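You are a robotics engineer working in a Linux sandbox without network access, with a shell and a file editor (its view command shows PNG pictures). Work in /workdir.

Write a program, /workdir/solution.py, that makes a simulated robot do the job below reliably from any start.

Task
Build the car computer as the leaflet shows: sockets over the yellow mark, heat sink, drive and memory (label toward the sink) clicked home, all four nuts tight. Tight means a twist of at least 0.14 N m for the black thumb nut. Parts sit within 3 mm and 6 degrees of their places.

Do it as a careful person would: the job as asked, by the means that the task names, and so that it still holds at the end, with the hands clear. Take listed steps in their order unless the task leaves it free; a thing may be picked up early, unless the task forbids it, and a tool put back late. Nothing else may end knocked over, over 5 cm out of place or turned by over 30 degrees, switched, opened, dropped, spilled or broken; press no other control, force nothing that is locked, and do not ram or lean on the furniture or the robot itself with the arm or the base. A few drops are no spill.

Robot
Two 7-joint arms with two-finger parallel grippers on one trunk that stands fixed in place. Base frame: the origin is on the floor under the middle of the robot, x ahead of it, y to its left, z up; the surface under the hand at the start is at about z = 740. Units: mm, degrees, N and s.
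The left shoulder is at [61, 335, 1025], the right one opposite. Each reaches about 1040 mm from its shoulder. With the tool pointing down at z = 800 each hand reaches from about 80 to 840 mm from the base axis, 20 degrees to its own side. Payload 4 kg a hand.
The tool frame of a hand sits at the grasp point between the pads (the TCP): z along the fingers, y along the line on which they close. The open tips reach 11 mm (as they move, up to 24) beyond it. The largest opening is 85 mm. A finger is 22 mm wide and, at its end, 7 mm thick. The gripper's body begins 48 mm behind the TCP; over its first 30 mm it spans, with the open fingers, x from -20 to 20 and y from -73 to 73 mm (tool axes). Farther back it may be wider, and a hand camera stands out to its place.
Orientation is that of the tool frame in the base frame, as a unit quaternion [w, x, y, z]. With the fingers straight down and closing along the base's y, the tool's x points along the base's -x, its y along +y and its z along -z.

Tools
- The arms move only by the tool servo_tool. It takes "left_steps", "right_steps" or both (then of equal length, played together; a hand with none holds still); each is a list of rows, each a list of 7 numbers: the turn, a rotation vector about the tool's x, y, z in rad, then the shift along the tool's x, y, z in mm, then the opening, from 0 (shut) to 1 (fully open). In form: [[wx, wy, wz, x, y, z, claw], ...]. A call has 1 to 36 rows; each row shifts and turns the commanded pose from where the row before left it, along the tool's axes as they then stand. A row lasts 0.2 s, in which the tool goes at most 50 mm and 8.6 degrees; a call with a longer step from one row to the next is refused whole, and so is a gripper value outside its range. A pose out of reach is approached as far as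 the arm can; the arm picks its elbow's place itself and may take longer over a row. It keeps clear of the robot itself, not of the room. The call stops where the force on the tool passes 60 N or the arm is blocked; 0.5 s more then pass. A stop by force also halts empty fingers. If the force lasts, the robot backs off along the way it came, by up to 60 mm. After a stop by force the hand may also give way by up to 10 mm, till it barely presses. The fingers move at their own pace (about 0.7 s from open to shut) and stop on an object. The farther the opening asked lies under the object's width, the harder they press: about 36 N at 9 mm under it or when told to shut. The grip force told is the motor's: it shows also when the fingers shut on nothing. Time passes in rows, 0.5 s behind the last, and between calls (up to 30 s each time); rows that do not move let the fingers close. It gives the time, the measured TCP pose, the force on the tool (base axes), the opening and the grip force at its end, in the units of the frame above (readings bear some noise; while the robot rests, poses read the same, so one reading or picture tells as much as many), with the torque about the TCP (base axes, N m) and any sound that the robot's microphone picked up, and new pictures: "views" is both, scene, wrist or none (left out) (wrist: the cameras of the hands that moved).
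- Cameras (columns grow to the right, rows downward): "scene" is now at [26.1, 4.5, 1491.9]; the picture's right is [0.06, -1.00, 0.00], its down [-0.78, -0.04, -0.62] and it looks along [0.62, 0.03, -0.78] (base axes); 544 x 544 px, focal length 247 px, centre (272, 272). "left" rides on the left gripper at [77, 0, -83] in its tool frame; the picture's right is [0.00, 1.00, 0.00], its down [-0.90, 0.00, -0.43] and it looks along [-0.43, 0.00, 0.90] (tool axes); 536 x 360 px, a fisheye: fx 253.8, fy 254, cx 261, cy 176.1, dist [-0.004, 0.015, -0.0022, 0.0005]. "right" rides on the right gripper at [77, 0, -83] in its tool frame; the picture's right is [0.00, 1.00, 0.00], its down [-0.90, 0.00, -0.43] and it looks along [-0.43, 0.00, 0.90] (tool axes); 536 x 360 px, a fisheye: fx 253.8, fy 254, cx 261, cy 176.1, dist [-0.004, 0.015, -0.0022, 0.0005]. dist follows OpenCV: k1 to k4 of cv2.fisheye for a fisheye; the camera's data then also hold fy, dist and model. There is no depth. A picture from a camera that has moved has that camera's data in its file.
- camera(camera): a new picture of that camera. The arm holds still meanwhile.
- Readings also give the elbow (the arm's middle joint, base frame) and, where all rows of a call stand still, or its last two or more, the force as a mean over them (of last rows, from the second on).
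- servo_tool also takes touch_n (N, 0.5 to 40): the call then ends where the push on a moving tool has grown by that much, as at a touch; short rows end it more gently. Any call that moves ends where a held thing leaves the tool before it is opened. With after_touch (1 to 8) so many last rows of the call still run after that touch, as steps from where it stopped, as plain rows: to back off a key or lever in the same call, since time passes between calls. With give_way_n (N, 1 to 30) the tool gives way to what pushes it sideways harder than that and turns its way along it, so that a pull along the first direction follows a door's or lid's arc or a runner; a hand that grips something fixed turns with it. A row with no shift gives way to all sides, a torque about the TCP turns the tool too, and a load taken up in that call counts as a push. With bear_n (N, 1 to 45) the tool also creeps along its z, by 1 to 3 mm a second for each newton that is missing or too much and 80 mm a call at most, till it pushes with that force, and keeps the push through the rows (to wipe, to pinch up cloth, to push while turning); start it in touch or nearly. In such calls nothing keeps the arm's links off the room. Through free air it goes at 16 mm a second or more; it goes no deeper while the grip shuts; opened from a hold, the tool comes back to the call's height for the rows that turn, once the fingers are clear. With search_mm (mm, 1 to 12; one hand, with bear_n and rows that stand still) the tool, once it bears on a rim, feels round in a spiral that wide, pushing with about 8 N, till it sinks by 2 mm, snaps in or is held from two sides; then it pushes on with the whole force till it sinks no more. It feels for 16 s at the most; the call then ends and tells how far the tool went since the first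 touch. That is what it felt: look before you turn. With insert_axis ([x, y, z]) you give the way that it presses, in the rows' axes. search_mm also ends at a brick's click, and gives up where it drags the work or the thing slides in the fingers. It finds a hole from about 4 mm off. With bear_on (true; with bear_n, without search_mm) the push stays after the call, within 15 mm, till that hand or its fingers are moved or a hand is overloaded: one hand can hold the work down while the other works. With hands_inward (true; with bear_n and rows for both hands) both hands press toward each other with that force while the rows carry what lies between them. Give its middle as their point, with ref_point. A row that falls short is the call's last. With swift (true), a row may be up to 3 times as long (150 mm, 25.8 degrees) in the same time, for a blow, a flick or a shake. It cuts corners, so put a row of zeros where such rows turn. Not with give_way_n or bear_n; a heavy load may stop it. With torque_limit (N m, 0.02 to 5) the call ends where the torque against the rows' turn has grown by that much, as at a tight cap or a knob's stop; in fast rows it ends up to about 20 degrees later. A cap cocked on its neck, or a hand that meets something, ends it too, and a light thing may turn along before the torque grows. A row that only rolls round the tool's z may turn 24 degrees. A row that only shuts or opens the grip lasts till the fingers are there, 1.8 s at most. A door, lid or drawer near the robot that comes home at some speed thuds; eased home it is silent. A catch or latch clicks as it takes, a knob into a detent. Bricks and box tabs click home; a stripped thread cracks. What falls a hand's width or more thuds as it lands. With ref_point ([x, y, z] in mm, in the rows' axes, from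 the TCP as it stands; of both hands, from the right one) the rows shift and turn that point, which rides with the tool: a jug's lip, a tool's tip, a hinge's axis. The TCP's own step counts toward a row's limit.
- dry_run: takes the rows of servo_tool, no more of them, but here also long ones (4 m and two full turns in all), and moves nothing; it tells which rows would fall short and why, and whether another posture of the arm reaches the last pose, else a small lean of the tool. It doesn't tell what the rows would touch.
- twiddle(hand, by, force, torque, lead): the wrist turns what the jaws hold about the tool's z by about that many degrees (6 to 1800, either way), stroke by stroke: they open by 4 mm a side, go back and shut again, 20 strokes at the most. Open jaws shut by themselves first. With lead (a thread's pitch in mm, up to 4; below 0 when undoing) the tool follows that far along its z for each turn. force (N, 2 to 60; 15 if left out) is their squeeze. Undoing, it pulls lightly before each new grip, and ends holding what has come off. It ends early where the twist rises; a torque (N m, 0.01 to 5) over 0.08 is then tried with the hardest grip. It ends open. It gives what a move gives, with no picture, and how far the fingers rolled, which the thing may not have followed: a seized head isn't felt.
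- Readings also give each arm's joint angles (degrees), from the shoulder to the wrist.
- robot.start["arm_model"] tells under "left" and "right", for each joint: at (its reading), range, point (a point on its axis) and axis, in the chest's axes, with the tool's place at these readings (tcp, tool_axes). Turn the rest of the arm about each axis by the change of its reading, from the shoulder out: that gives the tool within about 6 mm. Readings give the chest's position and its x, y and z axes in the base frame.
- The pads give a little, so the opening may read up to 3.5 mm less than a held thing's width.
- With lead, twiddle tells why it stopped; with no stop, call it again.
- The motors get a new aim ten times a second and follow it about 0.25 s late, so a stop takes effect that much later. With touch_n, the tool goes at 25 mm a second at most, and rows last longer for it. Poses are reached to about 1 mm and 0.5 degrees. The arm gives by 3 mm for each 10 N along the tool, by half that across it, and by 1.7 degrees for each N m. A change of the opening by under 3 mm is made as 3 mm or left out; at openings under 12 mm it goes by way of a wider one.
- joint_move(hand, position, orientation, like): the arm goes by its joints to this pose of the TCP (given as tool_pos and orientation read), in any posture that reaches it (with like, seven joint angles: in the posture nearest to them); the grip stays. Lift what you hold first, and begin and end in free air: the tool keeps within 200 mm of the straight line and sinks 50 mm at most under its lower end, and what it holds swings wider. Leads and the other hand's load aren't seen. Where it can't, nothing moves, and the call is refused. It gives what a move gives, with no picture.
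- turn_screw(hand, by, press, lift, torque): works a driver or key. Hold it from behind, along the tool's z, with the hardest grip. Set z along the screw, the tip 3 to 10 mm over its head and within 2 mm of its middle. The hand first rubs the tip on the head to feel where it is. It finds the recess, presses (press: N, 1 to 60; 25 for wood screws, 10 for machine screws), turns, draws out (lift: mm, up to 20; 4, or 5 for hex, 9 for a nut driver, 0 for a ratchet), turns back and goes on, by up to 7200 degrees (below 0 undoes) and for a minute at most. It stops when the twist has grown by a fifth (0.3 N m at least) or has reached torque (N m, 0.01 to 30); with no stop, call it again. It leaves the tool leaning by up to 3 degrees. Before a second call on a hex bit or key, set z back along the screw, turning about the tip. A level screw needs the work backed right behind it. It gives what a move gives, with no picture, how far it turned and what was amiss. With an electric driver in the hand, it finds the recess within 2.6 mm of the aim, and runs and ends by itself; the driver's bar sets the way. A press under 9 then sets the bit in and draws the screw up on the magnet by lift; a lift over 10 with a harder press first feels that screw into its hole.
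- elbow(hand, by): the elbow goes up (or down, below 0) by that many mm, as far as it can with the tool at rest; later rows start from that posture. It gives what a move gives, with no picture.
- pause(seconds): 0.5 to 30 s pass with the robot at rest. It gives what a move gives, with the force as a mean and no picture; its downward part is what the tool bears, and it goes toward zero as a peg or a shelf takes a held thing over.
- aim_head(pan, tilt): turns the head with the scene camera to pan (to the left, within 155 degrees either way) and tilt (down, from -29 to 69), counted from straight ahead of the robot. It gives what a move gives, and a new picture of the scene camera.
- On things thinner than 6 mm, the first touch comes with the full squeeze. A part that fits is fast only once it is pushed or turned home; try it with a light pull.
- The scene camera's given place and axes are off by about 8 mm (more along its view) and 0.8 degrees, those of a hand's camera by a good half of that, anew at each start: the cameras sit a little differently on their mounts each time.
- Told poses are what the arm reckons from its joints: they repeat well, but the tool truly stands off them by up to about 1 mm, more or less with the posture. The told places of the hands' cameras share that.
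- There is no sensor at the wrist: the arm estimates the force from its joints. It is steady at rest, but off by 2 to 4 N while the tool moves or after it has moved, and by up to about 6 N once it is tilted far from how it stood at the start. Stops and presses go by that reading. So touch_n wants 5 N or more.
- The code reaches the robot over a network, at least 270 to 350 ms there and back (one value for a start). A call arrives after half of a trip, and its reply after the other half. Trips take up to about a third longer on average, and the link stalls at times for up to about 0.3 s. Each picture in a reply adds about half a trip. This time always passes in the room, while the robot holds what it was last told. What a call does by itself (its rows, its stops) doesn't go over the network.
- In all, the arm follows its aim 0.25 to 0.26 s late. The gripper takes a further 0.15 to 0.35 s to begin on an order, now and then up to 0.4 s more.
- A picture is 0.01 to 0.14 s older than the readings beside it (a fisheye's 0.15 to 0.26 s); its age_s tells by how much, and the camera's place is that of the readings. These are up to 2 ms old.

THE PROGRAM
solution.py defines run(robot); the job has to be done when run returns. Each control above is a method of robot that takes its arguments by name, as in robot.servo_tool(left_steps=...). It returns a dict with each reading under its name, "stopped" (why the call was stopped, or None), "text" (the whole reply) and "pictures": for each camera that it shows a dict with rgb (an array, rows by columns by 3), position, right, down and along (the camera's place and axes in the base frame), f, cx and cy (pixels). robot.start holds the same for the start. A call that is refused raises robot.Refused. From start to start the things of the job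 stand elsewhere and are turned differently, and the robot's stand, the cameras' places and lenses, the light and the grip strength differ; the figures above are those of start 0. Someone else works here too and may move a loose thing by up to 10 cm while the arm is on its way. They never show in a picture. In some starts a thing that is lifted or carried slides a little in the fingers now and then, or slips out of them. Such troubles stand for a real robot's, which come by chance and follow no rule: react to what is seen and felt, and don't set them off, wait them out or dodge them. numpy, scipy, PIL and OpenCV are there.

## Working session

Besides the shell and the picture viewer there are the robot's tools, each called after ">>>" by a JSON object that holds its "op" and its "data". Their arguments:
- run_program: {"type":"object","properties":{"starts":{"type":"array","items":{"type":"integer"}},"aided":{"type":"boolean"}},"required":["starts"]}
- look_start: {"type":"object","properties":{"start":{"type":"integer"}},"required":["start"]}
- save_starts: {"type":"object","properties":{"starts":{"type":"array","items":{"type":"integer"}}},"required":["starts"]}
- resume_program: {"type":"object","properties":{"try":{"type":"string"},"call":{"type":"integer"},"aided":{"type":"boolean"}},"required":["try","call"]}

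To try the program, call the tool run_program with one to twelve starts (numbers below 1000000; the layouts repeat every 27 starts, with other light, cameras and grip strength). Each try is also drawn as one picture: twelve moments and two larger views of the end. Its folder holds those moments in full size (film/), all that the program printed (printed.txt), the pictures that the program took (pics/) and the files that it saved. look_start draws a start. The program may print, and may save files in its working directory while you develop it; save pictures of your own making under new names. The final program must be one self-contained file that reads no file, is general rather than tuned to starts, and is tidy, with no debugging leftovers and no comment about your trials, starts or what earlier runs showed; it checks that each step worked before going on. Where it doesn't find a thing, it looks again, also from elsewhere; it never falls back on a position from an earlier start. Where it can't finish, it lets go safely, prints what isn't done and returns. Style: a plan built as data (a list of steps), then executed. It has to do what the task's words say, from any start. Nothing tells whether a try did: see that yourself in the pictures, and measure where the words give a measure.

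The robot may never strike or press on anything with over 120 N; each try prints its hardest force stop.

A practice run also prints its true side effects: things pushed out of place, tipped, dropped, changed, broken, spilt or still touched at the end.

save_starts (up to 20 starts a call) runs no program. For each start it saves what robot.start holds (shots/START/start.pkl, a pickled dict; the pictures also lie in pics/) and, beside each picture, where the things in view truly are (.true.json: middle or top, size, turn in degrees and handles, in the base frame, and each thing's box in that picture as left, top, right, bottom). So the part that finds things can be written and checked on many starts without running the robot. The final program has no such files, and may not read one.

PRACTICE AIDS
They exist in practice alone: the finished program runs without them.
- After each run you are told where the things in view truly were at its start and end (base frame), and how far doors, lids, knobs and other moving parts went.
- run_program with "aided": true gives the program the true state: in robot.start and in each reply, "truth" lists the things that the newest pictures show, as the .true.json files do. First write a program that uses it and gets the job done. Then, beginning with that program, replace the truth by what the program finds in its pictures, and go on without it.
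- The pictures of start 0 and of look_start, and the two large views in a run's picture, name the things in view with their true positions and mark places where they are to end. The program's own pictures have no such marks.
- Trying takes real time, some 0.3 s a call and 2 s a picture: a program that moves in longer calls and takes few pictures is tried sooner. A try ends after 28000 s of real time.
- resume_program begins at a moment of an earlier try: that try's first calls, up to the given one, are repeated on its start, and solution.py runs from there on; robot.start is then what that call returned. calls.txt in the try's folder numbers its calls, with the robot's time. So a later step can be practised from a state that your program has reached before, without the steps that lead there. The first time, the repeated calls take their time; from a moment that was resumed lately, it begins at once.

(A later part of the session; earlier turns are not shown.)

>>> {"op": "run_program", "data": {"starts": [52,29,33,41,45,48,131,82,58,64], "aided": true}}

```text
start 52: the program ran to its end; ended at 2211 s after 726 calls; force stops 0; side effects: none; picture: runs/023_start52/film.png
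truly, at the start (base frame, mm): computer base plate middle [607.0, -83.0, 789.0], turned 161.0 degrees; main board middle [722.0, 122.0, 771.0], turned -90.0 degrees; top plate with fan middle [723.0, -278.0, 771.0], turned -90.0 degrees; brass spacer middle [638.0, -322.0, 774.0], turned 30.0 degrees; brass spacer middle [533.0, -286.0, 774.0], turned -147.0 degrees; brass spacer middle [484.0, -239.0, 762.0], turned 80.0 degrees; brass spacer middle [500.0, -278.0, 762.0], turned -135.0 degrees; blue heat sink middle [543.0, 104.0, 765.0], turned -50.0 degrees; blue memory card middle [618.0, 167.0, 768.0], turned -90.0 degrees; red flash drive middle [558.0, 167.0, 771.0], turned -90.0 degrees; black thumb nut middle [628.0, -377.0, 759.0], turned -178.0 degrees; black thumb nut middle [519.0, -206.0, 759.0], turned 146.0 degrees; black thumb nut middle [583.0, -306.0, 759.0], turned 100.0 degrees; black thumb nut middle [557.0, -409.0, 747.0], turned 135.0 degrees; grey work board middle [658.0, -78.0, 753.0], turned -90.0 degrees; green work shorts middle [632.0, 381.0, 773.0], its own corners (two of the hem, then the upper outer ends) [[622.0, 335.0, 741.0], [751.0, 344.0, 741.0], [750.0, 449.0, 745.0], [602.0, 474.0, 742.0]], the middle of its top edge [708.0, 401.0, 741.0], 18% lying open
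truly, at the end (base frame, mm): computer base plate middle [583.0, -77.0, 789.0], turned -94.0 degrees; main board middle [583.0, -78.0, 777.0], turned -94.0 degrees; top plate with fan middle [583.0, -77.0, 823.0], turned -94.0 degrees; brass spacer middle [623.0, -135.0, 792.0], turned -65.0 degrees; brass spacer middle [535.0, -127.0, 792.0], turned -115.0 degrees; red flash drive middle [581.0, -111.0, 789.0], turned -94.0 degrees; black thumb nut middle [631.0, -26.0, 825.0], turned 173.0 degrees; black thumb nut middle [543.0, -20.0, 825.0], turned 115.0 degrees; black thumb nut middle [623.0, -134.0, 825.0], turned 84.0 degrees; black thumb nut middle [535.0, -128.0, 825.0], turned -25.0 degrees; green work shorts middle [632.0, 381.0, 773.0], its own corners (two of the hem, then the upper outer ends) [[622.0, 335.0, 741.0], [751.0, 344.0, 741.0], [750.0, 449.0, 745.0], [602.0, 474.0, 742.0]], the middle of its top edge [708.0, 401.0, 741.0], 18% lying open; grey work board middle [658.0, -78.0, 753.0], turned -90.0 degrees
finding the parts: the work board is not to be seen
finding the parts: the work board is not to be seen
heat sink: the heat sink slipped out of the fingers
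spacer 2: the spacer slipped out of the fingers
The computer is built.

start 29: the program ran to its end; ended at 1599 s after 465 calls; force stops 0; side effects: none; picture: runs/023_start29/film.png
truly, at the start (base frame, mm): computer base plate middle [594.0, 17.0, 789.0], turned -91.0 degrees; main board middle [682.0, 216.0, 771.0], turned -91.0 degrees; top plate with fan middle [676.0, -184.0, 771.0], turned -91.0 degrees; brass spacer middle [447.0, -26.0, 762.0], turned 6.0 degrees; brass spacer middle [500.0, -151.0, 774.0], turned -124.0 degrees; brass spacer middle [466.0, 28.0, 762.0], turned 20.0 degrees; brass spacer middle [499.0, -98.0, 774.0], turned -134.0 degrees; blue heat sink middle [646.0, 326.0, 762.0], turned -3.0 degrees; blue memory card middle [578.0, 263.0, 768.0], turned -91.0 degrees; red flash drive middle [518.0, 263.0, 771.0], turned -91.0 degrees; black thumb nut middle [502.0, -3.0, 759.0], turned 88.0 degrees; black thumb nut middle [437.0, -160.0, 747.0], turned -43.0 degrees; black thumb nut middle [516.0, -236.0, 759.0], turned 45.0 degrees; black thumb nut middle [428.0, -231.0, 747.0], turned 3.0 degrees; grey work board middle [614.0, 17.0, 753.0], turned -91.0 degrees; green work shorts middle [582.0, 481.0, 773.0], its own corners (two of the hem, then the upper outer ends) [[572.0, 435.0, 741.0], [701.0, 444.0, 741.0], [700.0, 549.0, 745.0], [552.0, 574.0, 742.0]], the middle of its top edge [658.0, 501.0, 741.0], 18% lying open
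truly, at the end (base frame, mm): computer base plate middle [595.0, 16.0, 789.0], turned -91.0 degrees; main board middle [594.0, 16.0, 777.0], turned -91.0 degrees; top plate with fan middle [595.0, 16.0, 823.0], turned -91.0 degrees; brass spacer middle [549.0, -37.0, 792.0], turned -102.0 degrees; brass spacer middle [638.0, -39.0, 792.0], turned 49.0 degrees; brass spacer middle [640.0, 69.0, 792.0], turned -165.0 degrees; blue memory card middle [634.0, 15.0, 786.0], turned -91.0 degrees; red flash drive middle [594.0, -17.0, 789.0], turned 88.0 degrees; black thumb nut middle [638.0, -39.0, 825.0], turned 79.0 degrees; black thumb nut middle [640.0, 69.0, 825.0], turned -31.0 degrees; black thumb nut middle [552.0, 71.0, 825.0], turned 39.0 degrees; black thumb nut middle [550.0, -37.0, 825.0], turned 49.0 degrees; green work shorts middle [582.0, 481.0, 773.0], its own corners (two of the hem, then the upper outer ends) [[572.0, 435.0, 741.0], [701.0, 444.0, 741.0], [700.0, 549.0, 745.0], [552.0, 574.0, 742.0]], the middle of its top edge [658.0, 501.0, 741.0], 18% lying open
The computer is built.

start 33: the program ran to its end; ended at 2087 s after 679 calls; force stops 0; side effects: none; picture: runs/023_start33/film.png
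truly, at the start (base frame, mm): computer base plate middle [588.0, 22.0, 789.0], turned -90.0 degrees; main board middle [672.0, 222.0, 771.0], turned -90.0 degrees; top plate with fan middle [673.0, -178.0, 771.0], turned -90.0 degrees; brass spacer middle [415.0, -128.0, 762.0], turned -139.0 degrees; brass spacer middle [502.0, -190.0, 774.0], turned -109.0 degrees; brass spacer middle [470.0, -139.0, 774.0], turned -119.0 degrees; brass spacer middle [540.0, -127.0, 774.0], turned 104.0 degrees; blue heat sink middle [616.0, 334.0, 761.0], turned -25.0 degrees; blue memory card middle [568.0, 267.0, 768.0], turned -90.0 degrees; red flash drive middle [508.0, 267.0, 771.0], turned -90.0 degrees; black thumb nut middle [451.0, 31.0, 747.0], turned -75.0 degrees; black thumb nut middle [454.0, -29.0, 747.0], turned 50.0 degrees; black thumb nut middle [526.0, -337.0, 747.0], turned -163.0 degrees; black thumb nut middle [457.0, -197.0, 747.0], turned -118.0 degrees; grey work board middle [608.0, 22.0, 753.0], turned -90.0 degrees
truly, at the end (base frame, mm): computer base plate middle [588.0, 22.0, 789.0], turned -90.0 degrees; main board middle [589.0, 23.0, 777.0], turned -90.0 degrees; top plate with fan middle [589.0, 23.0, 823.0], turned -90.0 degrees; brass spacer middle [633.0, -31.0, 792.0], turned -72.0 degrees; brass spacer middle [545.0, -31.0, 792.0], turned 100.0 degrees; red flash drive middle [589.0, -10.0, 789.0], turned -91.0 degrees; black thumb nut middle [544.0, 76.0, 825.0], turned 63.0 degrees; black thumb nut middle [633.0, -31.0, 825.0], turned -160.0 degrees; black thumb nut middle [545.0, -32.0, 825.0], turned -151.0 degrees; green work shorts middle [583.0, 479.0, 772.0], its own corners (two of the hem, then the upper outer ends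) [[572.0, 435.0, 741.0], [703.0, 445.0, 741.0], [700.0, 549.0, 746.0], [552.0, 574.0, 742.0]], the middle of its top edge [658.0, 501.0, 741.0], 18% lying open
heat sink: the heat sink slipped out of the fingers
heat sink: the left arm fell short
nut 4: the thumb nut slipped out of the fingers
nut 4: the nut went past its stud
The computer is built.

start 41: the program ran to its end; ended at 1600 s after 481 calls; force stops 0; side effects: none; picture: runs/023_start41/film.png
truly, at the start (base frame, mm): computer base plate middle [640.0, -28.0, 789.0], turned -90.0 degrees; main board middle [724.0, 172.0, 771.0], turned -90.0 degrees; top plate with fan middle [726.0, -228.0, 771.0], turned -90.0 degrees; brass spacer middle [511.0, -71.0, 762.0], turned -161.0 degrees; brass spacer middle [490.0, -150.0, 762.0], turned -143.0 degrees; brass spacer middle [528.0, -211.0, 774.0], turned 117.0 degrees; brass spacer middle [619.0, -164.0, 774.0], turned 127.0 degrees; blue heat sink middle [496.0, 134.0, 759.0], turned 26.0 degrees; blue memory card middle [620.0, 217.0, 768.0], turned -90.0 degrees; red flash drive middle [560.0, 216.0, 771.0], turned -90.0 degrees; black thumb nut middle [470.0, -112.0, 747.0], turned 49.0 degrees; black thumb nut middle [574.0, -226.0, 759.0], turned 154.0 degrees; black thumb nut middle [510.0, -257.0, 747.0], turned -76.0 degrees; black thumb nut middle [472.0, -328.0, 747.0], turned 55.0 degrees; grey work board middle [660.0, -28.0, 753.0], turned -90.0 degrees
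truly, at the end (base frame, mm): computer base plate middle [620.0, -30.0, 789.0], turned -88.0 degrees; main board middle [620.0, -30.0, 777.0], turned -88.0 degrees; top plate with fan middle [620.0, -29.0, 823.0], turned -88.0 degrees; brass spacer middle [662.0, 26.0, 792.0], turned 172.0 degrees; brass spacer middle [574.0, 23.0, 792.0], turned -129.0 degrees; brass spacer middle [578.0, -85.0, 792.0], turned 142.0 degrees; brass spacer middle [666.0, -82.0, 792.0], turned -172.0 degrees; red flash drive middle [621.0, -63.0, 789.0], turned 92.0 degrees; black thumb nut middle [662.0, 26.0, 825.0], turned 41.0 degrees; black thumb nut middle [574.0, 23.0, 825.0], turned 144.0 degrees; black thumb nut middle [578.0, -85.0, 825.0], turned -77.0 degrees; black thumb nut middle [666.0, -82.0, 825.0], turned 45.0 degrees; green work shorts middle [632.0, 431.0, 773.0], its own corners (two of the hem, then the upper outer ends) [[622.0, 385.0, 741.0], [751.0, 394.0, 741.0], [750.0, 499.0, 745.0], [602.0, 524.0, 742.0]], the middle of its top edge [708.0, 451.0, 741.0], 18% lying open
The computer is built.

start 45: the program ran to its end; ended at 2049 s after 650 calls; force stops 0; side effects: none; picture: runs/023_start45/film.png
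truly, at the start (base frame, mm): computer base plate middle [588.0, 22.0, 789.0], turned -90.0 degrees; main board middle [672.0, 222.0, 771.0], turned -90.0 degrees; top plate with fan middle [673.0, -178.0, 771.0], turned -90.0 degrees; brass spacer middle [566.0, -292.0, 762.0], turned -87.0 degrees; brass spacer middle [433.0, -43.0, 762.0], turned 130.0 degrees; brass spacer middle [411.0, -193.0, 762.0], turned 76.0 degrees; brass spacer middle [459.0, -45.0, 762.0], turned -87.0 degrees; blue heat sink middle [451.0, 156.0, 759.0], turned 87.0 degrees; blue memory card middle [568.0, 267.0, 768.0], turned -90.0 degrees; red flash drive middle [508.0, 267.0, 771.0], turned -90.0 degrees; black thumb nut middle [587.0, -110.0, 759.0], turned 134.0 degrees; black thumb nut middle [581.0, -249.0, 759.0], turned -45.0 degrees; black thumb nut middle [507.0, -225.0, 759.0], turned -139.0 degrees; black thumb nut middle [505.0, -295.0, 747.0], turned -111.0 degrees; grey work board middle [608.0, 22.0, 753.0], turned -90.0 degrees
truly, at the end (base frame, mm): computer base plate middle [589.0, 23.0, 789.0], turned -90.0 degrees; main board middle [588.0, 22.0, 777.0], turned -90.0 degrees; top plate with fan middle [588.0, 23.0, 823.0], turned -90.0 degrees; brass spacer middle [545.0, -31.0, 792.0], turned -56.0 degrees; brass spacer middle [632.0, 77.0, 792.0], turned 84.0 degrees; brass spacer middle [633.0, -31.0, 792.0], turned -38.0 degrees; blue memory card middle [629.0, 22.0, 786.0], turned -90.0 degrees; red flash drive middle [589.0, -11.0, 789.0], turned 90.0 degrees; black thumb nut middle [633.0, 77.0, 825.0], turned 143.0 degrees; black thumb nut middle [545.0, 77.0, 825.0], turned -30.0 degrees; black thumb nut middle [633.0, -31.0, 825.0], turned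 -150.0 degrees; black thumb nut middle [545.0, -31.0, 825.0], turned 151.0 degrees; green work shorts middle [582.0, 481.0, 773.0], its own corners (two of the hem, then the upper outer ends) [[572.0, 435.0, 741.0], [701.0, 444.0, 741.0], [700.0, 549.0, 745.0], [552.0, 574.0, 742.0]], the middle of its top edge [658.0, 501.0, 741.0], 18% lying open
spacer 1: the spacer slipped out of the fingers
spacer 2: the spacer slipped out of the fingers
top plate: the top plate slipped out of the fingers
The computer is built.

start 48: the program ran to its end; ended at 1622 s after 489 calls; force stops 0; side effects: none; picture: runs/023_start48/film.png
truly, at the start (base frame, mm): computer base plate middle [594.0, 13.0, 789.0], turned -89.0 degrees; main board middle [676.0, 214.0, 771.0], turned -89.0 degrees; top plate with fan middle [681.0, -186.0, 771.0], turned -89.0 degrees; brass spacer middle [433.0, -59.0, 762.0], turned -127.0 degrees; brass spacer middle [464.0, -116.0, 762.0], turned -44.0 degrees; brass spacer middle [581.0, -311.0, 746.0], turned 1.0 degrees; brass spacer middle [438.0, -174.0, 762.0], turned 72.0 degrees; blue heat sink middle [442.0, 134.0, 753.0], turned -45.0 degrees; blue memory card middle [571.0, 257.0, 768.0], turned -89.0 degrees; red flash drive middle [511.0, 257.0, 771.0], turned -89.0 degrees; black thumb nut middle [478.0, -6.0, 759.0], turned -114.0 degrees; black thumb nut middle [543.0, -108.0, 759.0], turned -50.0 degrees; black thumb nut middle [556.0, -335.0, 747.0], turned -51.0 degrees; black thumb nut middle [429.0, -253.0, 747.0], turned 162.0 degrees; grey work board middle [614.0, 13.0, 753.0], turned -89.0 degrees; computer leaflet middle [873.0, -19.0, 873.0], turned -91.0 degrees
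truly, at the end (base frame, mm): computer base plate middle [595.0, 12.0, 789.0], turned -89.0 degrees; main board middle [595.0, 12.0, 777.0], turned -90.0 degrees; top plate with fan middle [595.0, 11.0, 823.0], turned -90.0 degrees; brass spacer middle [638.0, 66.0, 792.0], turned -158.0 degrees; brass spacer middle [639.0, -42.0, 792.0], turned 6.0 degrees; brass spacer middle [551.0, -42.0, 792.0], turned 173.0 degrees; red flash drive middle [595.0, -21.0, 789.0], turned -90.0 degrees; black thumb nut middle [551.0, -42.0, 825.0], turned -164.0 degrees; black thumb nut middle [638.0, 66.0, 825.0], turned -41.0 degrees; black thumb nut middle [639.0, -42.0, 825.0], turned -45.0 degrees; black thumb nut middle [550.0, 66.0, 825.0], turned 167.0 degrees; green work shorts middle [582.0, 481.0, 773.0], its own corners (two of the hem, then the upper outer ends) [[572.0, 435.0, 741.0], [701.0, 444.0, 741.0], [700.0, 549.0, 745.0], [552.0, 574.0, 742.0]], the middle of its top edge [658.0, 501.0, 741.0], 18% lying open
The computer is built.

start 131: the program ran to its end; ended at 1857 s after 567 calls; force stops 0; side effects: none; picture: runs/023_start131/film.png
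truly, at the start (base frame, mm): computer base plate middle [688.0, -78.0, 789.0], turned -90.0 degrees; main board middle [772.0, 122.0, 771.0], turned -90.0 degrees; top plate with fan middle [773.0, -278.0, 771.0], turned -90.0 degrees; brass spacer middle [645.0, -185.0, 774.0], turned 35.0 degrees; brass spacer middle [545.0, -253.0, 762.0], turned -35.0 degrees; brass spacer middle [663.0, -252.0, 774.0], turned 115.0 degrees; brass spacer middle [604.0, -268.0, 774.0], turned 126.0 degrees; blue heat sink middle [670.0, 41.0, 765.0], turned 89.0 degrees; blue memory card middle [668.0, 167.0, 768.0], turned -90.0 degrees; red flash drive middle [608.0, 167.0, 771.0], turned -90.0 degrees; black thumb nut middle [535.0, -109.0, 747.0], turned -13.0 degrees; black thumb nut middle [533.0, -157.0, 747.0], turned -79.0 degrees; black thumb nut middle [583.0, -320.0, 759.0], turned -2.0 degrees; black thumb nut middle [535.0, -416.0, 747.0], turned -180.0 degrees; green work shorts middle [682.0, 381.0, 773.0], its own corners (two of the hem, then the upper outer ends) [[672.0, 336.0, 741.0], [801.0, 344.0, 741.0], [800.0, 449.0, 745.0], [652.0, 474.0, 742.0]], the middle of its top edge [758.0, 401.0, 741.0], 18% lying open; grey work board middle [708.0, -78.0, 753.0], turned -90.0 degrees
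truly, at the end (base frame, mm): computer base plate middle [488.0, 1.0, 777.0], turned -90.0 degrees; main board middle [488.0, 1.0, 765.0], turned -90.0 degrees; top plate with fan middle [488.0, 1.0, 811.0], turned -89.0 degrees; brass spacer middle [533.0, -52.0, 780.0], turned 96.0 degrees; brass spacer middle [445.0, -53.0, 780.0], turned 144.0 degrees; red flash drive middle [489.0, -32.0, 777.0], turned 90.0 degrees; black thumb nut middle [532.0, -53.0, 813.0], turned 5.0 degrees; black thumb nut middle [444.0, -53.0, 813.0], turned -59.0 degrees; black thumb nut middle [444.0, 55.0, 813.0], turned -11.0 degrees; black thumb nut middle [532.0, 55.0, 813.0], turned -176.0 degrees; green work shorts middle [682.0, 381.0, 773.0], its own corners (two of the hem, then the upper outer ends) [[672.0, 336.0, 741.0], [801.0, 344.0, 741.0], [800.0, 449.0, 745.0], [652.0, 474.0, 742.0]], the middle of its top edge [758.0, 401.0, 741.0], 18% lying open
nut 4: the thumb nut is no longer where it was seen
The computer is built.

start 82: the program ran to its end; ended at 1961 s after 612 calls; force stops 0; side effects: none; picture: runs/023_start82/film.png
truly, at the start (base frame, mm): computer base plate middle [678.0, -69.0, 789.0], turned 29.0 degrees; main board middle [791.0, 138.0, 771.0], turned -90.0 degrees; top plate with fan middle [790.0, -262.0, 771.0], turned -90.0 degrees; brass spacer middle [530.0, -161.0, 762.0], turned -26.0 degrees; brass spacer middle [660.0, -394.0, 762.0], turned -157.0 degrees; brass spacer middle [517.0, -268.0, 762.0], turned 159.0 degrees; brass spacer middle [700.0, -392.0, 762.0], turned 10.0 degrees; blue heat sink middle [627.0, 126.0, 765.0], turned 154.0 degrees; blue memory card middle [686.0, 183.0, 768.0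], turned -90.0 degrees; red flash drive middle [626.0, 183.0, 771.0], turned -90.0 degrees; black thumb nut middle [544.0, -261.0, 747.0], turned -89.0 degrees; black thumb nut middle [544.0, -216.0, 747.0], turned 103.0 degrees; black thumb nut middle [617.0, -430.0, 747.0], turned -104.0 degrees; black thumb nut middle [586.0, -352.0, 759.0], turned 138.0 degrees; grey work board middle [726.0, -62.0, 753.0], turned -90.0 degrees
truly, at the end (base frame, mm): computer base plate middle [652.0, 7.0, 789.0], turned -87.0 degrees; main board middle [651.0, 7.0, 777.0], turned -86.0 degrees; top plate with fan middle [652.0, 7.0, 823.0], turned -86.0 degrees; brass spacer middle [693.0, 63.0, 792.0], turned -48.0 degrees; brass spacer middle [605.0, 58.0, 792.0], turned -124.0 degrees; brass spacer middle [611.0, -50.0, 792.0], turned -169.0 degrees; brass spacer middle [699.0, -44.0, 792.0], turned 89.0 degrees; blue heat sink middle [650.0, 23.0, 785.0], turned 94.0 degrees; blue memory card middle [691.0, 9.0, 786.0], turned -86.0 degrees; red flash drive middle [654.0, -26.0, 789.0], turned 94.0 degrees; black thumb nut middle [611.0, -50.0, 825.0], turned -46.0 degrees; black thumb nut middle [692.0, 63.0, 825.0], turned 138.0 degrees; black thumb nut middle [699.0, -44.0, 825.0], turned -98.0 degrees; black thumb nut middle [605.0, 58.0, 825.0], turned 149.0 degrees; green work shorts middle [682.0, 381.0, 773.0], its own corners (two of the hem, then the upper outer ends) [[672.0, 336.0, 741.0], [801.0, 344.0, 741.0], [800.0, 449.0, 745.0], [652.0, 474.0, 742.0]], the middle of its top edge [758.0, 401.0, 741.0], 18% lying open
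nut 4: the thumb nut slipped out of the fingers
The computer is built.

start 58: the program ran to its end; ended at 1735 s after 507 calls; force stops 0; side effects: none; picture: runs/023_start58/film.png
truly, at the start (base frame, mm): computer base plate middle [648.0, -83.0, 789.0], turned -91.0 degrees; main board middle [738.0, 114.0, 771.0], turned -91.0 degrees; top plate with fan middle [728.0, -285.0, 771.0], turned -91.0 degrees; brass spacer middle [461.0, -220.0, 762.0], turned 120.0 degrees; brass spacer middle [498.0, -281.0, 762.0], turned 175.0 degrees; brass spacer middle [528.0, -177.0, 774.0], turned 57.0 degrees; brass spacer middle [575.0, -286.0, 774.0], turned -108.0 degrees; blue heat sink middle [633.0, 34.0, 765.0], turned 4.0 degrees; blue memory card middle [634.0, 162.0, 768.0], turned -91.0 degrees; red flash drive middle [574.0, 164.0, 771.0], turned -91.0 degrees; black thumb nut middle [535.0, -135.0, 759.0], turned 60.0 degrees; black thumb nut middle [477.0, -73.0, 747.0], turned -128.0 degrees; black thumb nut middle [468.0, -331.0, 747.0], turned 107.0 degrees; black thumb nut middle [538.0, -390.0, 749.0], turned 104.0 degrees; green work shorts middle [632.0, 381.0, 773.0], its own corners (two of the hem, then the upper outer ends) [[622.0, 335.0, 741.0], [751.0, 344.0, 741.0], [750.0, 448.0, 745.0], [602.0, 474.0, 742.0]], the middle of its top edge [708.0, 401.0, 741.0], 18% lying open; grey work board middle [668.0, -84.0, 753.0], turned -91.0 degrees
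truly, at the end (base frame, mm): computer base plate middle [451.0, 42.0, 777.0], turned -93.0 degrees; main board middle [452.0, 41.0, 765.0], turned -93.0 degrees; top plate with fan middle [452.0, 43.0, 811.0], turned -93.0 degrees; brass spacer middle [493.0, -15.0, 780.0], turned -174.0 degrees; brass spacer middle [498.0, 93.0, 780.0], turned 102.0 degrees; brass spacer middle [405.0, -9.0, 780.0], turned -69.0 degrees; blue memory card middle [492.0, 39.0, 774.0], turned -93.0 degrees; red flash drive middle [451.0, 8.0, 777.0], turned -93.0 degrees; black thumb nut middle [410.0, 98.0, 813.0], turned 71.0 degrees; black thumb nut middle [498.0, 94.0, 813.0], turned -106.0 degrees; black thumb nut middle [493.0, -14.0, 813.0], turned 121.0 degrees; black thumb nut middle [405.0, -10.0, 813.0], turned -124.0 degrees; green work shorts middle [632.0, 381.0, 773.0], its own corners (two of the hem, then the upper outer ends) [[622.0, 335.0, 741.0], [751.0, 344.0, 741.0], [750.0, 448.0, 745.0], [602.0, 474.0, 742.0]], the middle of its top edge [708.0, 401.0, 741.0], 18% lying open; grey work board middle [668.0, -84.0, 753.0], turned -91.0 degrees
The computer is built.

start 64: the program ran to its end; ended at 3094 s after 1255 calls; force stops 0; side effects: none; picture: runs/023_start64/film.png
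truly, at the start (base frame, mm): computer base plate middle [676.0, 26.0, 789.0], turned -7.0 degrees; main board middle [772.0, 222.0, 771.0], turned -90.0 degrees; top plate with fan middle [773.0, -178.0, 771.0], turned -90.0 degrees; brass spacer middle [556.0, -144.0, 762.0], turned -66.0 degrees; brass spacer middle [515.0, -51.0, 762.0], turned -157.0 degrees; brass spacer middle [518.0, -104.0, 762.0], turned 118.0 degrees; brass spacer middle [692.0, -138.0, 774.0], turned 117.0 degrees; blue heat sink middle [615.0, 211.0, 765.0], turned -54.0 degrees; blue memory card middle [668.0, 267.0, 768.0], turned -90.0 degrees; red flash drive middle [608.0, 267.0, 771.0], turned -90.0 degrees; black thumb nut middle [613.0, -112.0, 759.0], turned 8.0 degrees; black thumb nut middle [545.0, 5.0, 747.0], turned 158.0 degrees; black thumb nut middle [557.0, -251.0, 747.0], turned -35.0 degrees; black thumb nut middle [653.0, -323.0, 747.0], turned 96.0 degrees; grey work board middle [708.0, 22.0, 753.0], turned -90.0 degrees
truly, at the end (base frame, mm): computer base plate middle [643.0, 10.0, 789.0], turned -86.0 degrees; main board middle [643.0, 9.0, 777.0], turned -86.0 degrees; top plate with fan middle [644.0, 10.0, 823.0], turned -86.0 degrees; brass spacer middle [596.0, 61.0, 792.0], turned -50.0 degrees; brass spacer middle [603.0, -47.0, 792.0], turned 45.0 degrees; brass spacer middle [691.0, -42.0, 792.0], turned -170.0 degrees; blue memory card middle [684.0, 11.0, 786.0], turned -86.0 degrees; red flash drive middle [646.0, -24.0, 789.0], turned -86.0 degrees; black thumb nut middle [691.0, -41.0, 825.0], turned -45.0 degrees; black thumb nut middle [684.0, 66.0, 825.0], turned 89.0 degrees; black thumb nut middle [596.0, 60.0, 825.0], turned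 -41.0 degrees; black thumb nut middle [603.0, -47.0, 825.0], turned 91.0 degrees; green work shorts middle [682.0, 481.0, 773.0], its own corners (two of the hem, then the upper outer ends) [[672.0, 435.0, 741.0], [801.0, 444.0, 741.0], [800.0, 548.0, 745.0], [652.0, 574.0, 742.0]], the middle of its top edge [758.0, 501.0, 741.0], 18% lying open
spacer 1: the spacer slipped out of the fingers
nut 1: the thumb nut is no longer where it was seen
nut 4: the thumb nut slipped out of the fingers
nut 4: the thumb nut slipped out of the fingers
nut 4: the thumb nut could not be taken
The computer is built.
```

```bash
cd /workdir; head -40 runs/023_start52/log.txt | cut -c1-200; echo; grep -B14 -A3 "fell short" runs/023_start33/log.txt | cut -c1-200; echo;  grep -B22 -A3 "went past" runs/023_start33/log.txt | cut -c1-200
```

```text
[0|0] === begin finding the parts
[38|57] !! finding the parts: the work board is not to be seen
[38|57]  recover
[76|113] !! finding the parts: the work board is not to be seen
[76|113]  recover
[114|170] stock #24-35 cpu 8 cloth 1
[114|170]        work board(658.9,-72.3,752.0 y0.4 t0.0) m0.55 vs[1,6,-1 y-90.0 T0]
[114|170]        base plate(608.2,-77.1,746.5 y-109.3 t0.8) m0.86 vs[2,6,-12 y161.0 T0]
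[135|212] calibrate #36,37,38,39,40,41,42 share 0.82 cpu 1 [ 4.59  5.6  -9.33  0.08  0.01  0.21] (607.3,-82.2,757.0 y-109.5 t0.1)
[157|249] calibrate #43,44,45,46,47,48,49 share 0.85 cpu 1 [ 1.04 -2.68 -4.23  0.15  0.15 -0.55] (607.5,-83.4,757.0 y-109.3 t0.1)
[157|249]  refresh #43,44,45,46,47,48,49 cpu 9.8 base plate(607.5,-83.4,756.9 y-109.3 t0.1) m1.41 vs[0,-0,-1 y161.0 T0] | loose {'he': 0, 'sp': 0, 'th': 1}
[157|249] stock #24-35 cpu 20 cloth 0
[157|249]        work board(658.1,-76.9,752.0 y0.1 t0.0) m1.17 vs[0,1,-1 y-90.0 T0]
[157|249]        base plate(607.5,-83.4,756.9 y-109.3 t0.1) m1.41 vs[0,-0,-1 y161.0 T0]
[157|249]        main board(723.3,121.9,762.7 y0.1 t0.7) m1.24 vs[1,-0,-1 y-90.0 T0]
[157|249]        heat sink(543.9,103.7,751.6 y39.9 t1.4) m1.29 vs[1,-0,-0 y-50.0 T0]
[157|249]        top plate(723.4,-277.1,764.9 y0.0 t0.4) m1.28 vs[0,1,-1 y-90.0 T0]
[157|249]        flash drive(558.1,166.8,752.3 y-0.9 t0.2) m1.11 vs[0,-0,-1 y-90.0 T0]
[157|249]        memory card(618.4,166.2,752.6 y0.1 t0.2) m0.74 vs[0,-1,-0 y-90.0 T0]
[157|249]        spacer(638.7,-321.2,751.9 y-2.8 t0.4) m1.27 vs[1,1,0 y30.0 T0]
[157|249]        spacer(533.4,-285.2,751.6 y4.3 t0.1) m1.18 vs[0,1,0 y-147.0 T0]
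[157|249]        spacer(484.3,-238.2,739.6 y0.7 t0.0) m1.14 vs[0,1,0 y80.0 T0]
[157|249]        spacer(500.4,-277.1,739.8 y-0.1 t0.1) m1.09 vs[0,1,0 y-135.0 T0]
[157|249]        thumb nut(557.5,-408.7,755.2 y-9.4 t179.7) m1.41 vs[1,0,1 y135.0 T180]
[157|249]        thumb nut(628.4,-376.1,751.7 y-2.9 t0.0) m1.39 vs[0,1,0 y-178.0 T0]
[157|249]        thumb nut(583.5,-304.9,751.9 y-0.1 t0.1) m1.31 vs[0,1,0 y100.0 T0]
[157|249]        thumb nut(519.3,-205.1,751.6 y-2.7 t0.1) m1.25 vs[0,1,0 y146.0 T0]
[157|249] === finding the parts done cpu 54
[157|249] === begin base plate
[157|249]  PICK right base plate cost 3 (607.5,-83.4,756.9 y-109.3 t0.1) -> (588.1,-77.0,758.0 y0.1 t0.0) lean 0,0 grasp [-44.   54.   40.3]
[159|289]   r servo 12 [672.7 -59.2 861.8] j[-16.  79. -87.] l0 e1235 F [-0.2  0.6  1.3] w15.6 
[160|289]  measure #50 base plate True share 0.88 moved [-0.3  1.   0.2] 0.1deg -> (607.2,-82.4,757.1 y-109.3 t0.0)  vs[0,1,0 y161.0 T0]
[161|291]   r servo 1 [672.3 -58.9 852.8] j[-16.  78. -87.] l0 e1231 F [0.3 1.2 1.7] w15.6 
[162|295]   r servo 15 touch_n=11 [672.9 -58.9 798.3] j[-17.  72. -86.] l0 e1211 F [-0.5  0.1 -0.2] w15.6 
[163|296]   r servo 1 [672.8 -59.  798.8] j[-17.  72. -86.] l0 e1212 F [-1.1 -0.2 -0.4] w4.3 
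[164|298]   r servo 4 [673.7 -59.5 813.8] j[-17.  72. -86.] l0 e1220 F [-0.4  1.8 -8.2] w4.3 
[165|306]   r servo 36 [543.3 -22.3 818.4] j[ 6. 57.  2.] l1 e1303 F [-1.   0.3 -6.3] w4.3 
[166|307]   r servo 1 [543.7 -22.3 807. ] j[ 6. 54.  3.] l0 e1300 F [-1.6  0.9 -6.5] w4.3 
[167|309]   r servo 1 [543.2 -22.2 807.4] j[ 6. 54.  3.] l0 e1300 F [-1.6 -0.3 -7.9] w4.3 
[168|310]   r servo 1 [543.2 -22.3 807.3] j[ 6. 54.  3.] l0 e1300 F [-1.6 -0.3 -7.9] w4.3 

[176|360]  route way=True final=False cpu 0.1
[176|360]  PICK left heat sink cost 42 (643.3,359.2,758.7 y-3.6 t90.6) -> (347.9,71.6,740.0 y150.0 t0.0) lean 46,45 grasp [ -0. -11.  28.]
[177|374]   l servo 36 [646.8 415.4 797.1] j[-16.  84. 122.] l46 e1148 F [-0.5 -0.7  1.2] w52.4 
[178|375]   l servo 1 [646.4 415.4 797. ] j[-16.  84. 122.] l46 e1149 F [-0.8 -0.8  1.2] w52.4 
[179|375]  measure #54 heat sink True share 0.72 moved [ 0.2 -0.3  0.2] 0.2deg -> (643.5,358.9,758.9 y-3.8 t90.7)  vs[0,-1,-0 y-3.0 T90]
[180|377]   l servo 1 [646.9 408.1 792.2] j[-16.  82. 121.] l45 e1152 F [ 0.6 -0.2  1.3] w52.4 
[181|380]   l servo 9 touch_n=11 [645.2 386.4 771.4] j[-17.  78. 122.] l45 e1150 F [-0.5  2.5  1.9] w52.4 
[182|382]   l servo 1 [645.5 386.7 770.6] j[-17.  78. 123.] l45 e1150 F [-0.3  0.5  0.7] w42.4 
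[183|383]   l servo 4 [645.9 386.7 784.6] j[-18.  79. 122.] l45 e1159 F [ 0.6  0.8 -2. ] w42.4 
[184|391]   l servo 33 [352.4  80.8 787.3] j[-55.  53. -20.] l45 e1307 F [ 0.  -0.5  1.1] w42.4 
[185|391]  hold #55 share 0.31 change [ 0.  0. -0.] [0. 0. 0.] total [-0.  -0.3  0.1] [0. 0. 0.]  vs[1,-2,8 y150.0 T12]
[186|393]   l servo 1 [352.7  80.4 779.6] j[-56.  52. -19.] l45 e1299 F [-1.   0.9  6.9] w42.4 
[187|394]   l servo 1 [352.8  80.5 779.4] j[-55.  53. -19.] l46 e1298 F [-1.9  1.2 12. ] w42.4 
[188|396]   l servo 1 [354.2  81.7 774.1] j[-55.  52. -19.] l45 e1297 F [-1.8  1.   6.2] w40.0 
[188|396] !! heat sink: the left arm fell short
[188|396]  recover
[189|403]   l servo 32 [644.  387.5 790.8] j[-17.  79. 121.] l44 e1165 F [ 0.4 -0.2  0. ] w40.0 
[190|404]   l servo 1 [644.4 387.8 779.6] j[-17.  78. 122.] l45 e1155 F [ 0.4 -0.8  0.4] w40.0 

[596|1731]  route way=True final=True cpu 0.1
[596|1731]  PICK right thumb nut cost 37 (475.6,-161.9,754.6 y112.2 t40.1) -> (545.8,-30.9,817.6 y120.2 t0.0) lean 40,0 grasp [ 0.   4.  31.2]
[597|1741]   r servo 27 [ 501.1 -146.7  796. ] j[  3. 104.  -5.] l40 e1172 F [-0.7 -0.3 -1.4] w34.3 
[598|1741]  measure #149 thumb nut True share 0.89 moved [-0.6  0.1 -0.1] 0.0deg -> (475.0,-161.8,754.5 y112.2 t40.1)  vs[-1,1,-1 y-125.0 T36]
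[599|1743]   r servo 1 [ 495.  -149.2  788.9] j[  3. 101.  -5.] l40 e1176 F [ 0.2  0.3 -0.8] w34.3 
[600|1744]   r servo 3 touch_n=11 [ 488.6 -152.6  780.4] j[ 3. 99. -5.] l40 e1179 F [ 0.2  0.6 -1.9] w34.3 
[601|1746]   r servo 1 [ 489.2 -152.6  781. ] j[ 3. 99. -5.] l40 e1179 F [ 0.7  0.5 -1.2] w21.9 
[602|1748]   r servo 4 [ 489.4 -152.4  794.8] j[  3. 100.  -5.] l40 e1187 F [-0.2 -0.3 -1.9] w21.9 
[603|1751]   r servo 12 [542.3 -32.4 880. ] j[ 3. 63. -3.] l0 e1332 F [ 0.  -1.1 -1.1] w21.9 
[604|1751]  hold #150 share 0.17 change [0.1 0.1 0. ] [-0.  0.  0.] total [ 0.1 -0.1 -0. ] [-0.  0.  0.]  vs[-0,0,-2 y-118.0 T4]
[604|1751]  measure #150 top plate True share 0.61 moved [0.2 0.1 0.1] 0.3deg -> (589.7,23.4,817.7 y-0.0 t0.1)  vs[1,0,-0 y-90.0 T0]
[605|1753]   r servo 2 touch_n=9 [542.3 -33.4 862.7] j[ 3. 60. -4.] l0 e1327 F [ 1.1 -0.5 -0.3] w21.9 
[606|1753]  hold #151 share 0.44 change [-0.  -0.1 -0. ] [-0.1  0.  -0. ] total [ 0.1 -0.1 -0. ] [-0.1  0.   0. ]  vs[-0,0,-2 y-119.0 T4]
[606|1753]  measure #151 top plate True share 0.42 moved [0.3 0.2 0.1] 0.2deg -> (590.0,23.6,817.7 y0.2 t0.0)  vs[1,1,-0 y-90.0 T0]
[607|1755]   r servo 1 [542.9 -32.9 859.7] j[ 3. 60. -3.] l0 e1325 F [ 1.4 -0.3 -0.8] w21.9 
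[607|1755]  home [542.6 -32.6 848.8]
[608|1757]   r servo 7 touch_n=9 [542.7 -32.6 855.8] j[ 3. 60. -4.] l0 e1323 F [ 0.4 -0.9  0. ] w21.9 stopped in row 7 (right hand): TOUCH; the commanded pose now lies on the row's line, as far along 
[609|1760]   r servo 4 touch_n=9 [542.9 -32.4 855.8] j[ 3. 60. -4.] l0 e1323 F [ 0.7 -1.2  0.2] w21.9 stopped in row 4 (right hand): TOUCH; the commanded pose now lies on the row's line, as far along 
[610|1761]   r servo 5 bear_n=10 [543.5 -32.2 855.9] j[ 3. 60. -4.] l0 e1324 F [-1.6 -2.  10.3] w21.9 
[611|1775]   r servo 5 bear_n=10 search_mm=3 [550.  -24.6 847. ] j[ 3. 59. -4.] l1 e1316 F [ 0.4 -0.3  0.4] w21.9 stopped in row 5 (right hand): it sank and bears again, or is held from two sides; the
[611|1775]      TEXT [29.7 46.3 -3.9 74.4  3.4 58.8 -4.1] ["right joints allow a turn about the tool's z of: [210.0, -210.0]", 'the right tool went since the first touch: [6.7, 7.7, -9.1]']
[612|1777]   r servo 5 bear_n=5 [550.1 -24.5 847. ] j[ 3. 59. -4.] l1 e1316 F [-1.  -1.3  4.9] w21.9 
[612|1777] !! nut 4: the nut went past its stud
[612|1777]  recover
[613|1781]   r servo 15 [ 489.7 -153.2  801.2] j[  3. 101.  -5.] l40 e1189 F [-0.1  0.3 -1.2] w21.9 
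[614|1782]   r servo 1 [ 489.9 -152.9  789.5] j[  3. 100.  -5.] l40 e1182 F [-0.4 -0.1 -1.4] w21.9 
```

```bash
cd /workdir; awk '/begin nut 4/{f=1} f' runs/023_start64/log.txt | grep -vE "  [lr] (servo|joint|twidd)|^\[[0-9|]*\]        (work|base|main|heat|flash|memory|spacer|top)|m1.00 vs" | cut -c1-220 | head -90
```

```text
[614|1750] === begin nut 4
[629|1777]  refresh #152,153,154,155,156 cpu 1.3 thumb nut(653.8,-322.8,754.0 y-0.9 t179.9) m1.27 vs[1,0,-0 y96.0 T180] | loose {'he': 0, 'sp': 1, 'th': 1}
[629|1777]  route way=True final=False cpu 0.9
[629|1777]  PICK left thumb nut cost 122 (653.8,-322.8,754.0 y9.1 t179.9) -> (417.1,6.8,750.8 y120.0 t90.0) lean 60,30 grasp [ -0.  -18.6  -7.7]
[631|1786]  swing left cpu 0.4 [  1.5  11.1   7.6 103.   -1.6  65.9   6.3] -> [ 15.8  11.4  24.9 103.5  -5.2  66.1  10.5]
[633|1792]  measure #157 thumb nut True share 0.96 moved [-0.3 -0.4 -0. ] 0.0deg -> (653.5,-323.2,754.0 y9.1 t179.9)  vs[1,-0,1 y96.0 T180]
[638|1808] !! nut 4: the thumb nut slipped out of the fingers
[638|1808]  recover
[647|1823]  measure #158,159 top plate True share 0.72 moved [-0.4  0.5 -0.3] 0.1deg -> (644.8,10.6,817.3 y4.0 t0.1)  vs[1,1,-0 y-86.0 T0]
[647|1823]  height_in #158,159 thumb nut None share 0.06  vs[-86,-5,0 y-45.0 T0]
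[656|1841]  height_in #158,159,160,161,162 thumb nut None share 0.10  vs[-86,-5,0 y-45.0 T0]
[672|1874]  refresh #163,164,165,166,167 cpu 0.3 | loose {'he': 0, 'sp': 1, 'th': 0}
[709|1919] stock #168-179 cpu 7 cloth 0
[709|1919]        thumb nut(566.5,301.3,750.5 y-117.0 t90.0) m1.22 vs[1,-0,-0 y64.0 T90]
[725|1954]  refresh #180,181,182,183,184 cpu 1.0 thumb nut(566.2,301.2,750.3 y-116.9 t90.1) m1.27 vs[1,-0,-1 y64.0 T90] | loose {'he': 0, 'sp': 0, 'th': 1}
[725|1954]  route way=True final=False cpu 0.2
[725|1954]  PICK left thumb nut cost 128 (566.2,301.2,750.3 y-116.9 t90.1) -> (478.6,1.4,740.0 y-30.0 t0.0) lean 30,60 grasp [ 0.  18.6 24.2]
[727|1959]  measure #185 thumb nut True share 0.89 moved [ 1.3 -0.8  0. ] 0.1deg -> (567.5,300.3,750.3 y-116.8 t90.1)  vs[2,-1,-0 y64.0 T90]
[731|1970] !! nut 4: the thumb nut slipped out of the fingers
[731|1970]  recover
[738|1982]  measure #186,187 top plate True share 0.84 moved [-0.1 -0.1 -0.2] 0.4deg -> (644.7,10.5,817.4 y4.1 t0.4)  vs[1,0,-0 y-86.0 T0]
[738|1982]  height_in #186,187 thumb nut None share 0.23  vs[-86,-6,0 y-45.0 T0]
[747|2000]  height_in #186,187,188,189,190 thumb nut None share 0.11  vs[-86,-6,0 y-45.0 T0]
[763|2032]  refresh #191,192,193,194,195 cpu 2.2 thumb nut(556.6,82.5,755.6 y-141.4 t178.9) m1.26 vs[1,-1,1 y133.0 T180] | loose {'he': 0, 'sp': 0, 'th': 1}
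[778|2064]  refresh #196,197,198,199,200 cpu 2.3 thumb nut(677.9,-38.1,822.8 y76.5 t4.0) m0.82 vs[-13,3,5 y-45.0 T0] | loose {'he': 0, 'sp': 0, 'th': 1}
[794|2097]  refresh #201,202,203,204,205 cpu 3.7 | loose {'he': 0, 'sp': 0, 'th': 0}
[832|2148] stock #206-217 cpu 7 cloth 0
[832|2148]        thumb nut(557.2,82.5,739.1 y0.0 t0.2) m1.09 vs[1,-1,-0 y133.0 T180]
[848|2184]  refresh #218,219,220,221,222 cpu 2.7 | loose {'he': 0, 'sp': 0, 'th': 0}
[885|2232] stock #223-234 cpu 9 cloth 0
[885|2232]        thumb nut(557.3,82.4,739.4 y-0.1 t0.1) m1.02 vs[1,-1,-0 y133.0 T180]
[901|2270]  refresh #235,236,237,238,239 cpu 2.8 | loose {'he': 0, 'sp': 0, 'th': 0}
[938|2318] stock #240-251 cpu 7 cloth 0
[938|2318]        thumb nut(590.1,-522.4,756.0 y-179.7 t126.4) m0.60 vs[-101,-475,-73 y-45.0 T0]
[941|2330]  swing right cpu 0.2 [ 22.9  17.8  25.2 101.1  22.2  49.9 -79.3] -> [ 22.9  17.8  25.2 101.1  22.2  49.9 -79.3]
[945|2338]  swing right cpu 0.2 [ 17.4   9.7  20.6 112.9  26.1  37.8 -53.6] -> [ 56.5  18.2  72.5 114.   -3.5  34.5 -24.6]
[951|2349]  swing right cpu 0.4 [ 61.8  -4.9  70.7 131.6  41.5  17.7 -17.4] -> [ 27.1  -1.4  38.1 131.1  28.7  15.5  -5.5]
[953|2353]  swing right cpu 0.3 [ 23.2   8.   40.7 117.1  -5.2  34.    2.3] -> [  8.4   7.3  23.7 116.8   0.1  33.7  -3. ]
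[956|2360]  swing right cpu 1.0 [  40.6   34.3   57.1  104.3   -7.7   40.4 -119.6] -> [  40.6   34.3   57.1  104.3   -7.7   40.4 -119.6]
[957|2363]  swing right cpu 0.8 [ 32.2  29.   45.9 103.8  -0.5  42.4 -92.3] -> [ 32.2  29.   45.9 103.8  -0.5  42.4 -92.3]
[958|2366]  swing right cpu 0.8 [ 22.2  25.7  34.2 102.8   3.6  45.4 -61.9] -> [ 22.2  25.7  34.2 102.8   3.6  45.4 -61.9]
[959|2369]  swing right cpu 0.6 [ 12.2  23.4  23.4 102.2   5.6  47.8 -29.7] -> [ 12.2  23.4  23.4 102.2   5.6  47.8 -29.7]
[960|2371]  swing right cpu 0.6 [  2.9  22.2  13.7 101.6   6.5  50.3   3. ] -> [  2.9  22.2  13.7 101.6   6.5  50.3   3. ]
[961|2374]  swing right cpu 0.5 [ -6.7  21.9   4.4 100.4   6.4  53.3  37.2] -> [ -6.7  21.9   4.4 100.4   6.4  53.3  37.2]
[962|2376]  swing right cpu 0.4 [-15.7  22.1  -4.3  99.5   6.2  56.1  70.7] -> [-15.7  22.1  -4.3  99.5   6.2  56.1  70.7]
[963|2378]  swing right cpu 0.4 [-24.4  23.  -12.9  98.3   6.3  59.2 104.2] -> [-24.4  23.  -12.9  98.3   6.3  59.2 104.2]
[964|2380]  swing right cpu 0.2 [-31.5  18.7 -20.8 106.1   9.6  50.1 133.7] -> [-31.5  18.7 -20.8 106.1   9.6  50.1 133.7]
[965|2382]  swing right cpu 0.1 [-37.9  14.1 -27.8 114.6  14.3  40.1 161.1] -> [-37.9  14.1 -27.8 114.6  14.3  40.1 161.1]
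[966|2384]  swing right cpu 0.0 [-63.8  15.  -58.2 122.4  33.7  32.8 175.1] -> [-63.8  15.  -58.2 122.4  33.7  32.8 175.1]
[967|2387]      TEXT [-75.   17.3 -78.  127.9  54.8  34.  172.3] ["right joints allow a turn about the tool's z of: [360.0, -20.0]", 'the right upper arm leant on something, up to 68 N', 'hardest press of base, trunk or 
[967|2387]  swing right cpu 0.0 [-75.   17.3 -78.  127.9  54.8  34.  172.3] -> [-75.   17.3 -78.  127.9  54.8  34.  172.3]
[967|2387]  refresh #252,253,254 cpu 0.3 | loose {'he': 0, 'sp': 0, 'th': 0}
[967|2387]  swing right cpu 0.0 [-75.   17.3 -78.  127.9  54.8  34.  172.3] -> [-75.   17.3 -78.  127.9  54.8  34.  172.3]
[969|2391]  swing right cpu 0.1 [-72.9  17.9 -78.1 123.4  45.7  40.1 145.3] -> [-64.8  10.8 -63.6 123.7  33.3  34.1 157.9]
[1007|2440] stock #255-266 cpu 9 cloth 0
[1007|2440]        thumb nut(557.0,82.4,739.2 y-0.0 t0.2) m1.07 vs[1,-1,-0 y133.0 T180]
[1023|2478]  refresh #267,268,269,270,271 cpu 2.8 | loose {'he': 0, 'sp': 0, 'th': 0}
[1060|2526] stock #272-283 cpu 8 cloth 0
[1060|2526]        thumb nut(557.2,82.4,739.3 y-0.0 t0.2) m1.06 vs[1,-1,-0 y133.0 T180]
[1076|2564]  refresh #284,285,286,287,288 cpu 2.8 | loose {'he': 0, 'sp': 0, 'th': 0}
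[1076|2564] !! nut 4: the thumb nut could not be taken
[1076|2564]  recover
[1083|2579]  measure #289,290 top plate True share 0.84 moved [ 0.1 -0.2 -0.4] 0.2deg -> (644.8,10.3,817.2 y4.1 t0.2)  vs[1,0,-0 y-86.0 T0]
[1083|2579]  height_in #289,290 thumb nut None share 0.10  vs[-86,-6,0 y-45.0 T0]
[1092|2597]  height_in #289,290,291,292,293 thumb nut None share 0.09  vs[-86,-6,0 y-45.0 T0]
[1130|2645] stock #294-305 cpu 7 cloth 0
[1130|2645]        thumb nut(668.1,0.9,830.7 y-2.6 t0.1) m0.59 vs[-23,42,13 y-45.0 T0]
[1146|2682]  refresh #306,307,308,309,310 cpu 5.2 thumb nut(556.3,82.6,754.3 y4.0 t179.8) m0.93 vs[0,-0,-0 y133.0 T180] | loose {'he': 0, 'sp': 0, 'th': 1}
[1161|2716]  route way=True final=False cpu 1.6
[1161|2716]  PICK right thumb nut cost 138 (556.7,82.6,755.2 y78.1 t178.4) -> (478.8,-78.1,750.8 y-0.0 t90.0) lean 46,45 grasp [ -0.  -14.3 -12. ]
[1164|2729]  measure #316 thumb nut True share 0.42 moved [-0.5  1.1  0.1] 0.1deg -> (556.2,83.7,755.3 y78.1 t178.3)  vs[0,1,1 y133.0 T180]
[1170|2740]  swing right cpu 0.5 [  71.8   47.9   20.6   87.7   45.6   39.6 -105.8] -> [ 80.1  50.8  35.8  88.1  28.1  33.9 -93.2]
[1172|2746]  hold #317 share 0.06 change [-0.2  0.  -0. ] [0.1 0.  0. ] total [-0.2 -0.1 -0. ] [0.1 0.  0. ]  vs[0,0,-0 y0.0 T90]
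[1191|2781]  refresh #318,319,320,321,322 cpu 2.7 thumb nut(479.9,-77.1,749.7 y179.7 t89.8) m1.32 vs[-0,0,-1 y0.0 T90] | loose {'he': 0, 'sp': 0, 'th': 1}
[1191|2781]  route way=True final=False cpu 0.7
[1191|2781]  PICK left thumb nut cost 79 (479.9,-77.1,749.7 y179.7 t89.8) -> (478.8,-138.4,740.0 y-30.0 t0.0) lean 45,45 grasp [ 0.  16.4 26.4]
[1194|2795]  measure #323 thumb nut True share 0.82 moved [-0.2 -2.9  0.5] 0.2deg -> (479.7,-80.0,750.3 y179.9 t89.8)  vs[-0,-3,-0 y0.0 T90]
[1203|2813]  hold #324 share 0.31 change [ 0.  -0.2  0.2] [ 0.1 -0.  -0. ] total [ 0.  -0.4  0.1] [ 0.1 -0.  -0. ]  vs[0,-0,-5 y104.0 T1]
[1211|2827]  swing left cpu 0.2 [ 67.3  59.9  49.5  55.6 -38.6  81.6  60.5] -> [ 59.8  55.6  27.6  55.1 -20.3  76.6  51.4]
[1223|2849]  refresh #325,326,327,328,329 cpu 3.0 thumb nut(479.8,-139.4,739.5 y-6.5 t0.1) m1.36 vs[-0,-0,-0 y105.0 T0] | loose {'he': 0, 'sp': 0, 'th': 1}
[1223|2849]  route way=True final=True cpu 0.0
[1223|2849]  PICK left thumb nut cost 1 (479.8,-139.4,739.5 y43.5 t0.1) -> (604.8,-46.7,817.6 y54.1 t0.0) lean 0,0 grasp [ 0.   0.  28.2]
[1225|2857]  measure #330 thumb nut True share 0.74 moved [-0.1  0.4 -0.1] 0.0deg -> (479.7,-139.0,739.4 y43.5 t0.1)  vs[-0,0,1 y105.0 T0]
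[1231|2867]  hold #331 share 0.17 change [0.1 0.3 0. ] [-0.1  0.  -0. ] total [ 0.1  0.5 -0.1] [-0.1  0.  -0. ]  vs[-1,0,0 y115.0 T0]
[1231|2867]  measure #331 top plate True share 0.78 moved [-0.1 -0.4 -0.1] 0.2deg -> (644.7,9.9,817.5 y4.3 t0.2)  vs[1,-0,-0 y-86.0 T0]
[1233|2869]  hold #332 share 0.21 change [-0.  -0.2 -0. ] [-0.1  0.   0. ] total [ 0.   0.3 -0.1] [-0.2  0.  -0. ]  vs[-0,0,-0 y115.0 T0]
[1233|2869]  measure #332 top plate True share 0.82 moved [ 0.   0.6 -0. ] 0.2deg -> (644.7,10.5,817.6 y4.1 t0.1)  vs[1,1,-0 y-86.0 T0]
[1234|2870]  home [605.  -46.7 845.9]
[1238|2884]      TEXT [ 47.1  60.9  36.4  48.3 -31.9  78.4  15.8] ["left joints allow a turn about the tool's z of: [180.0, -200.0]", 'the left tool went since the first touch: [-2.8, -0.5, -3.8]', 'hardest press of base
[1251|3090] === nut 4 done cpu 112
```

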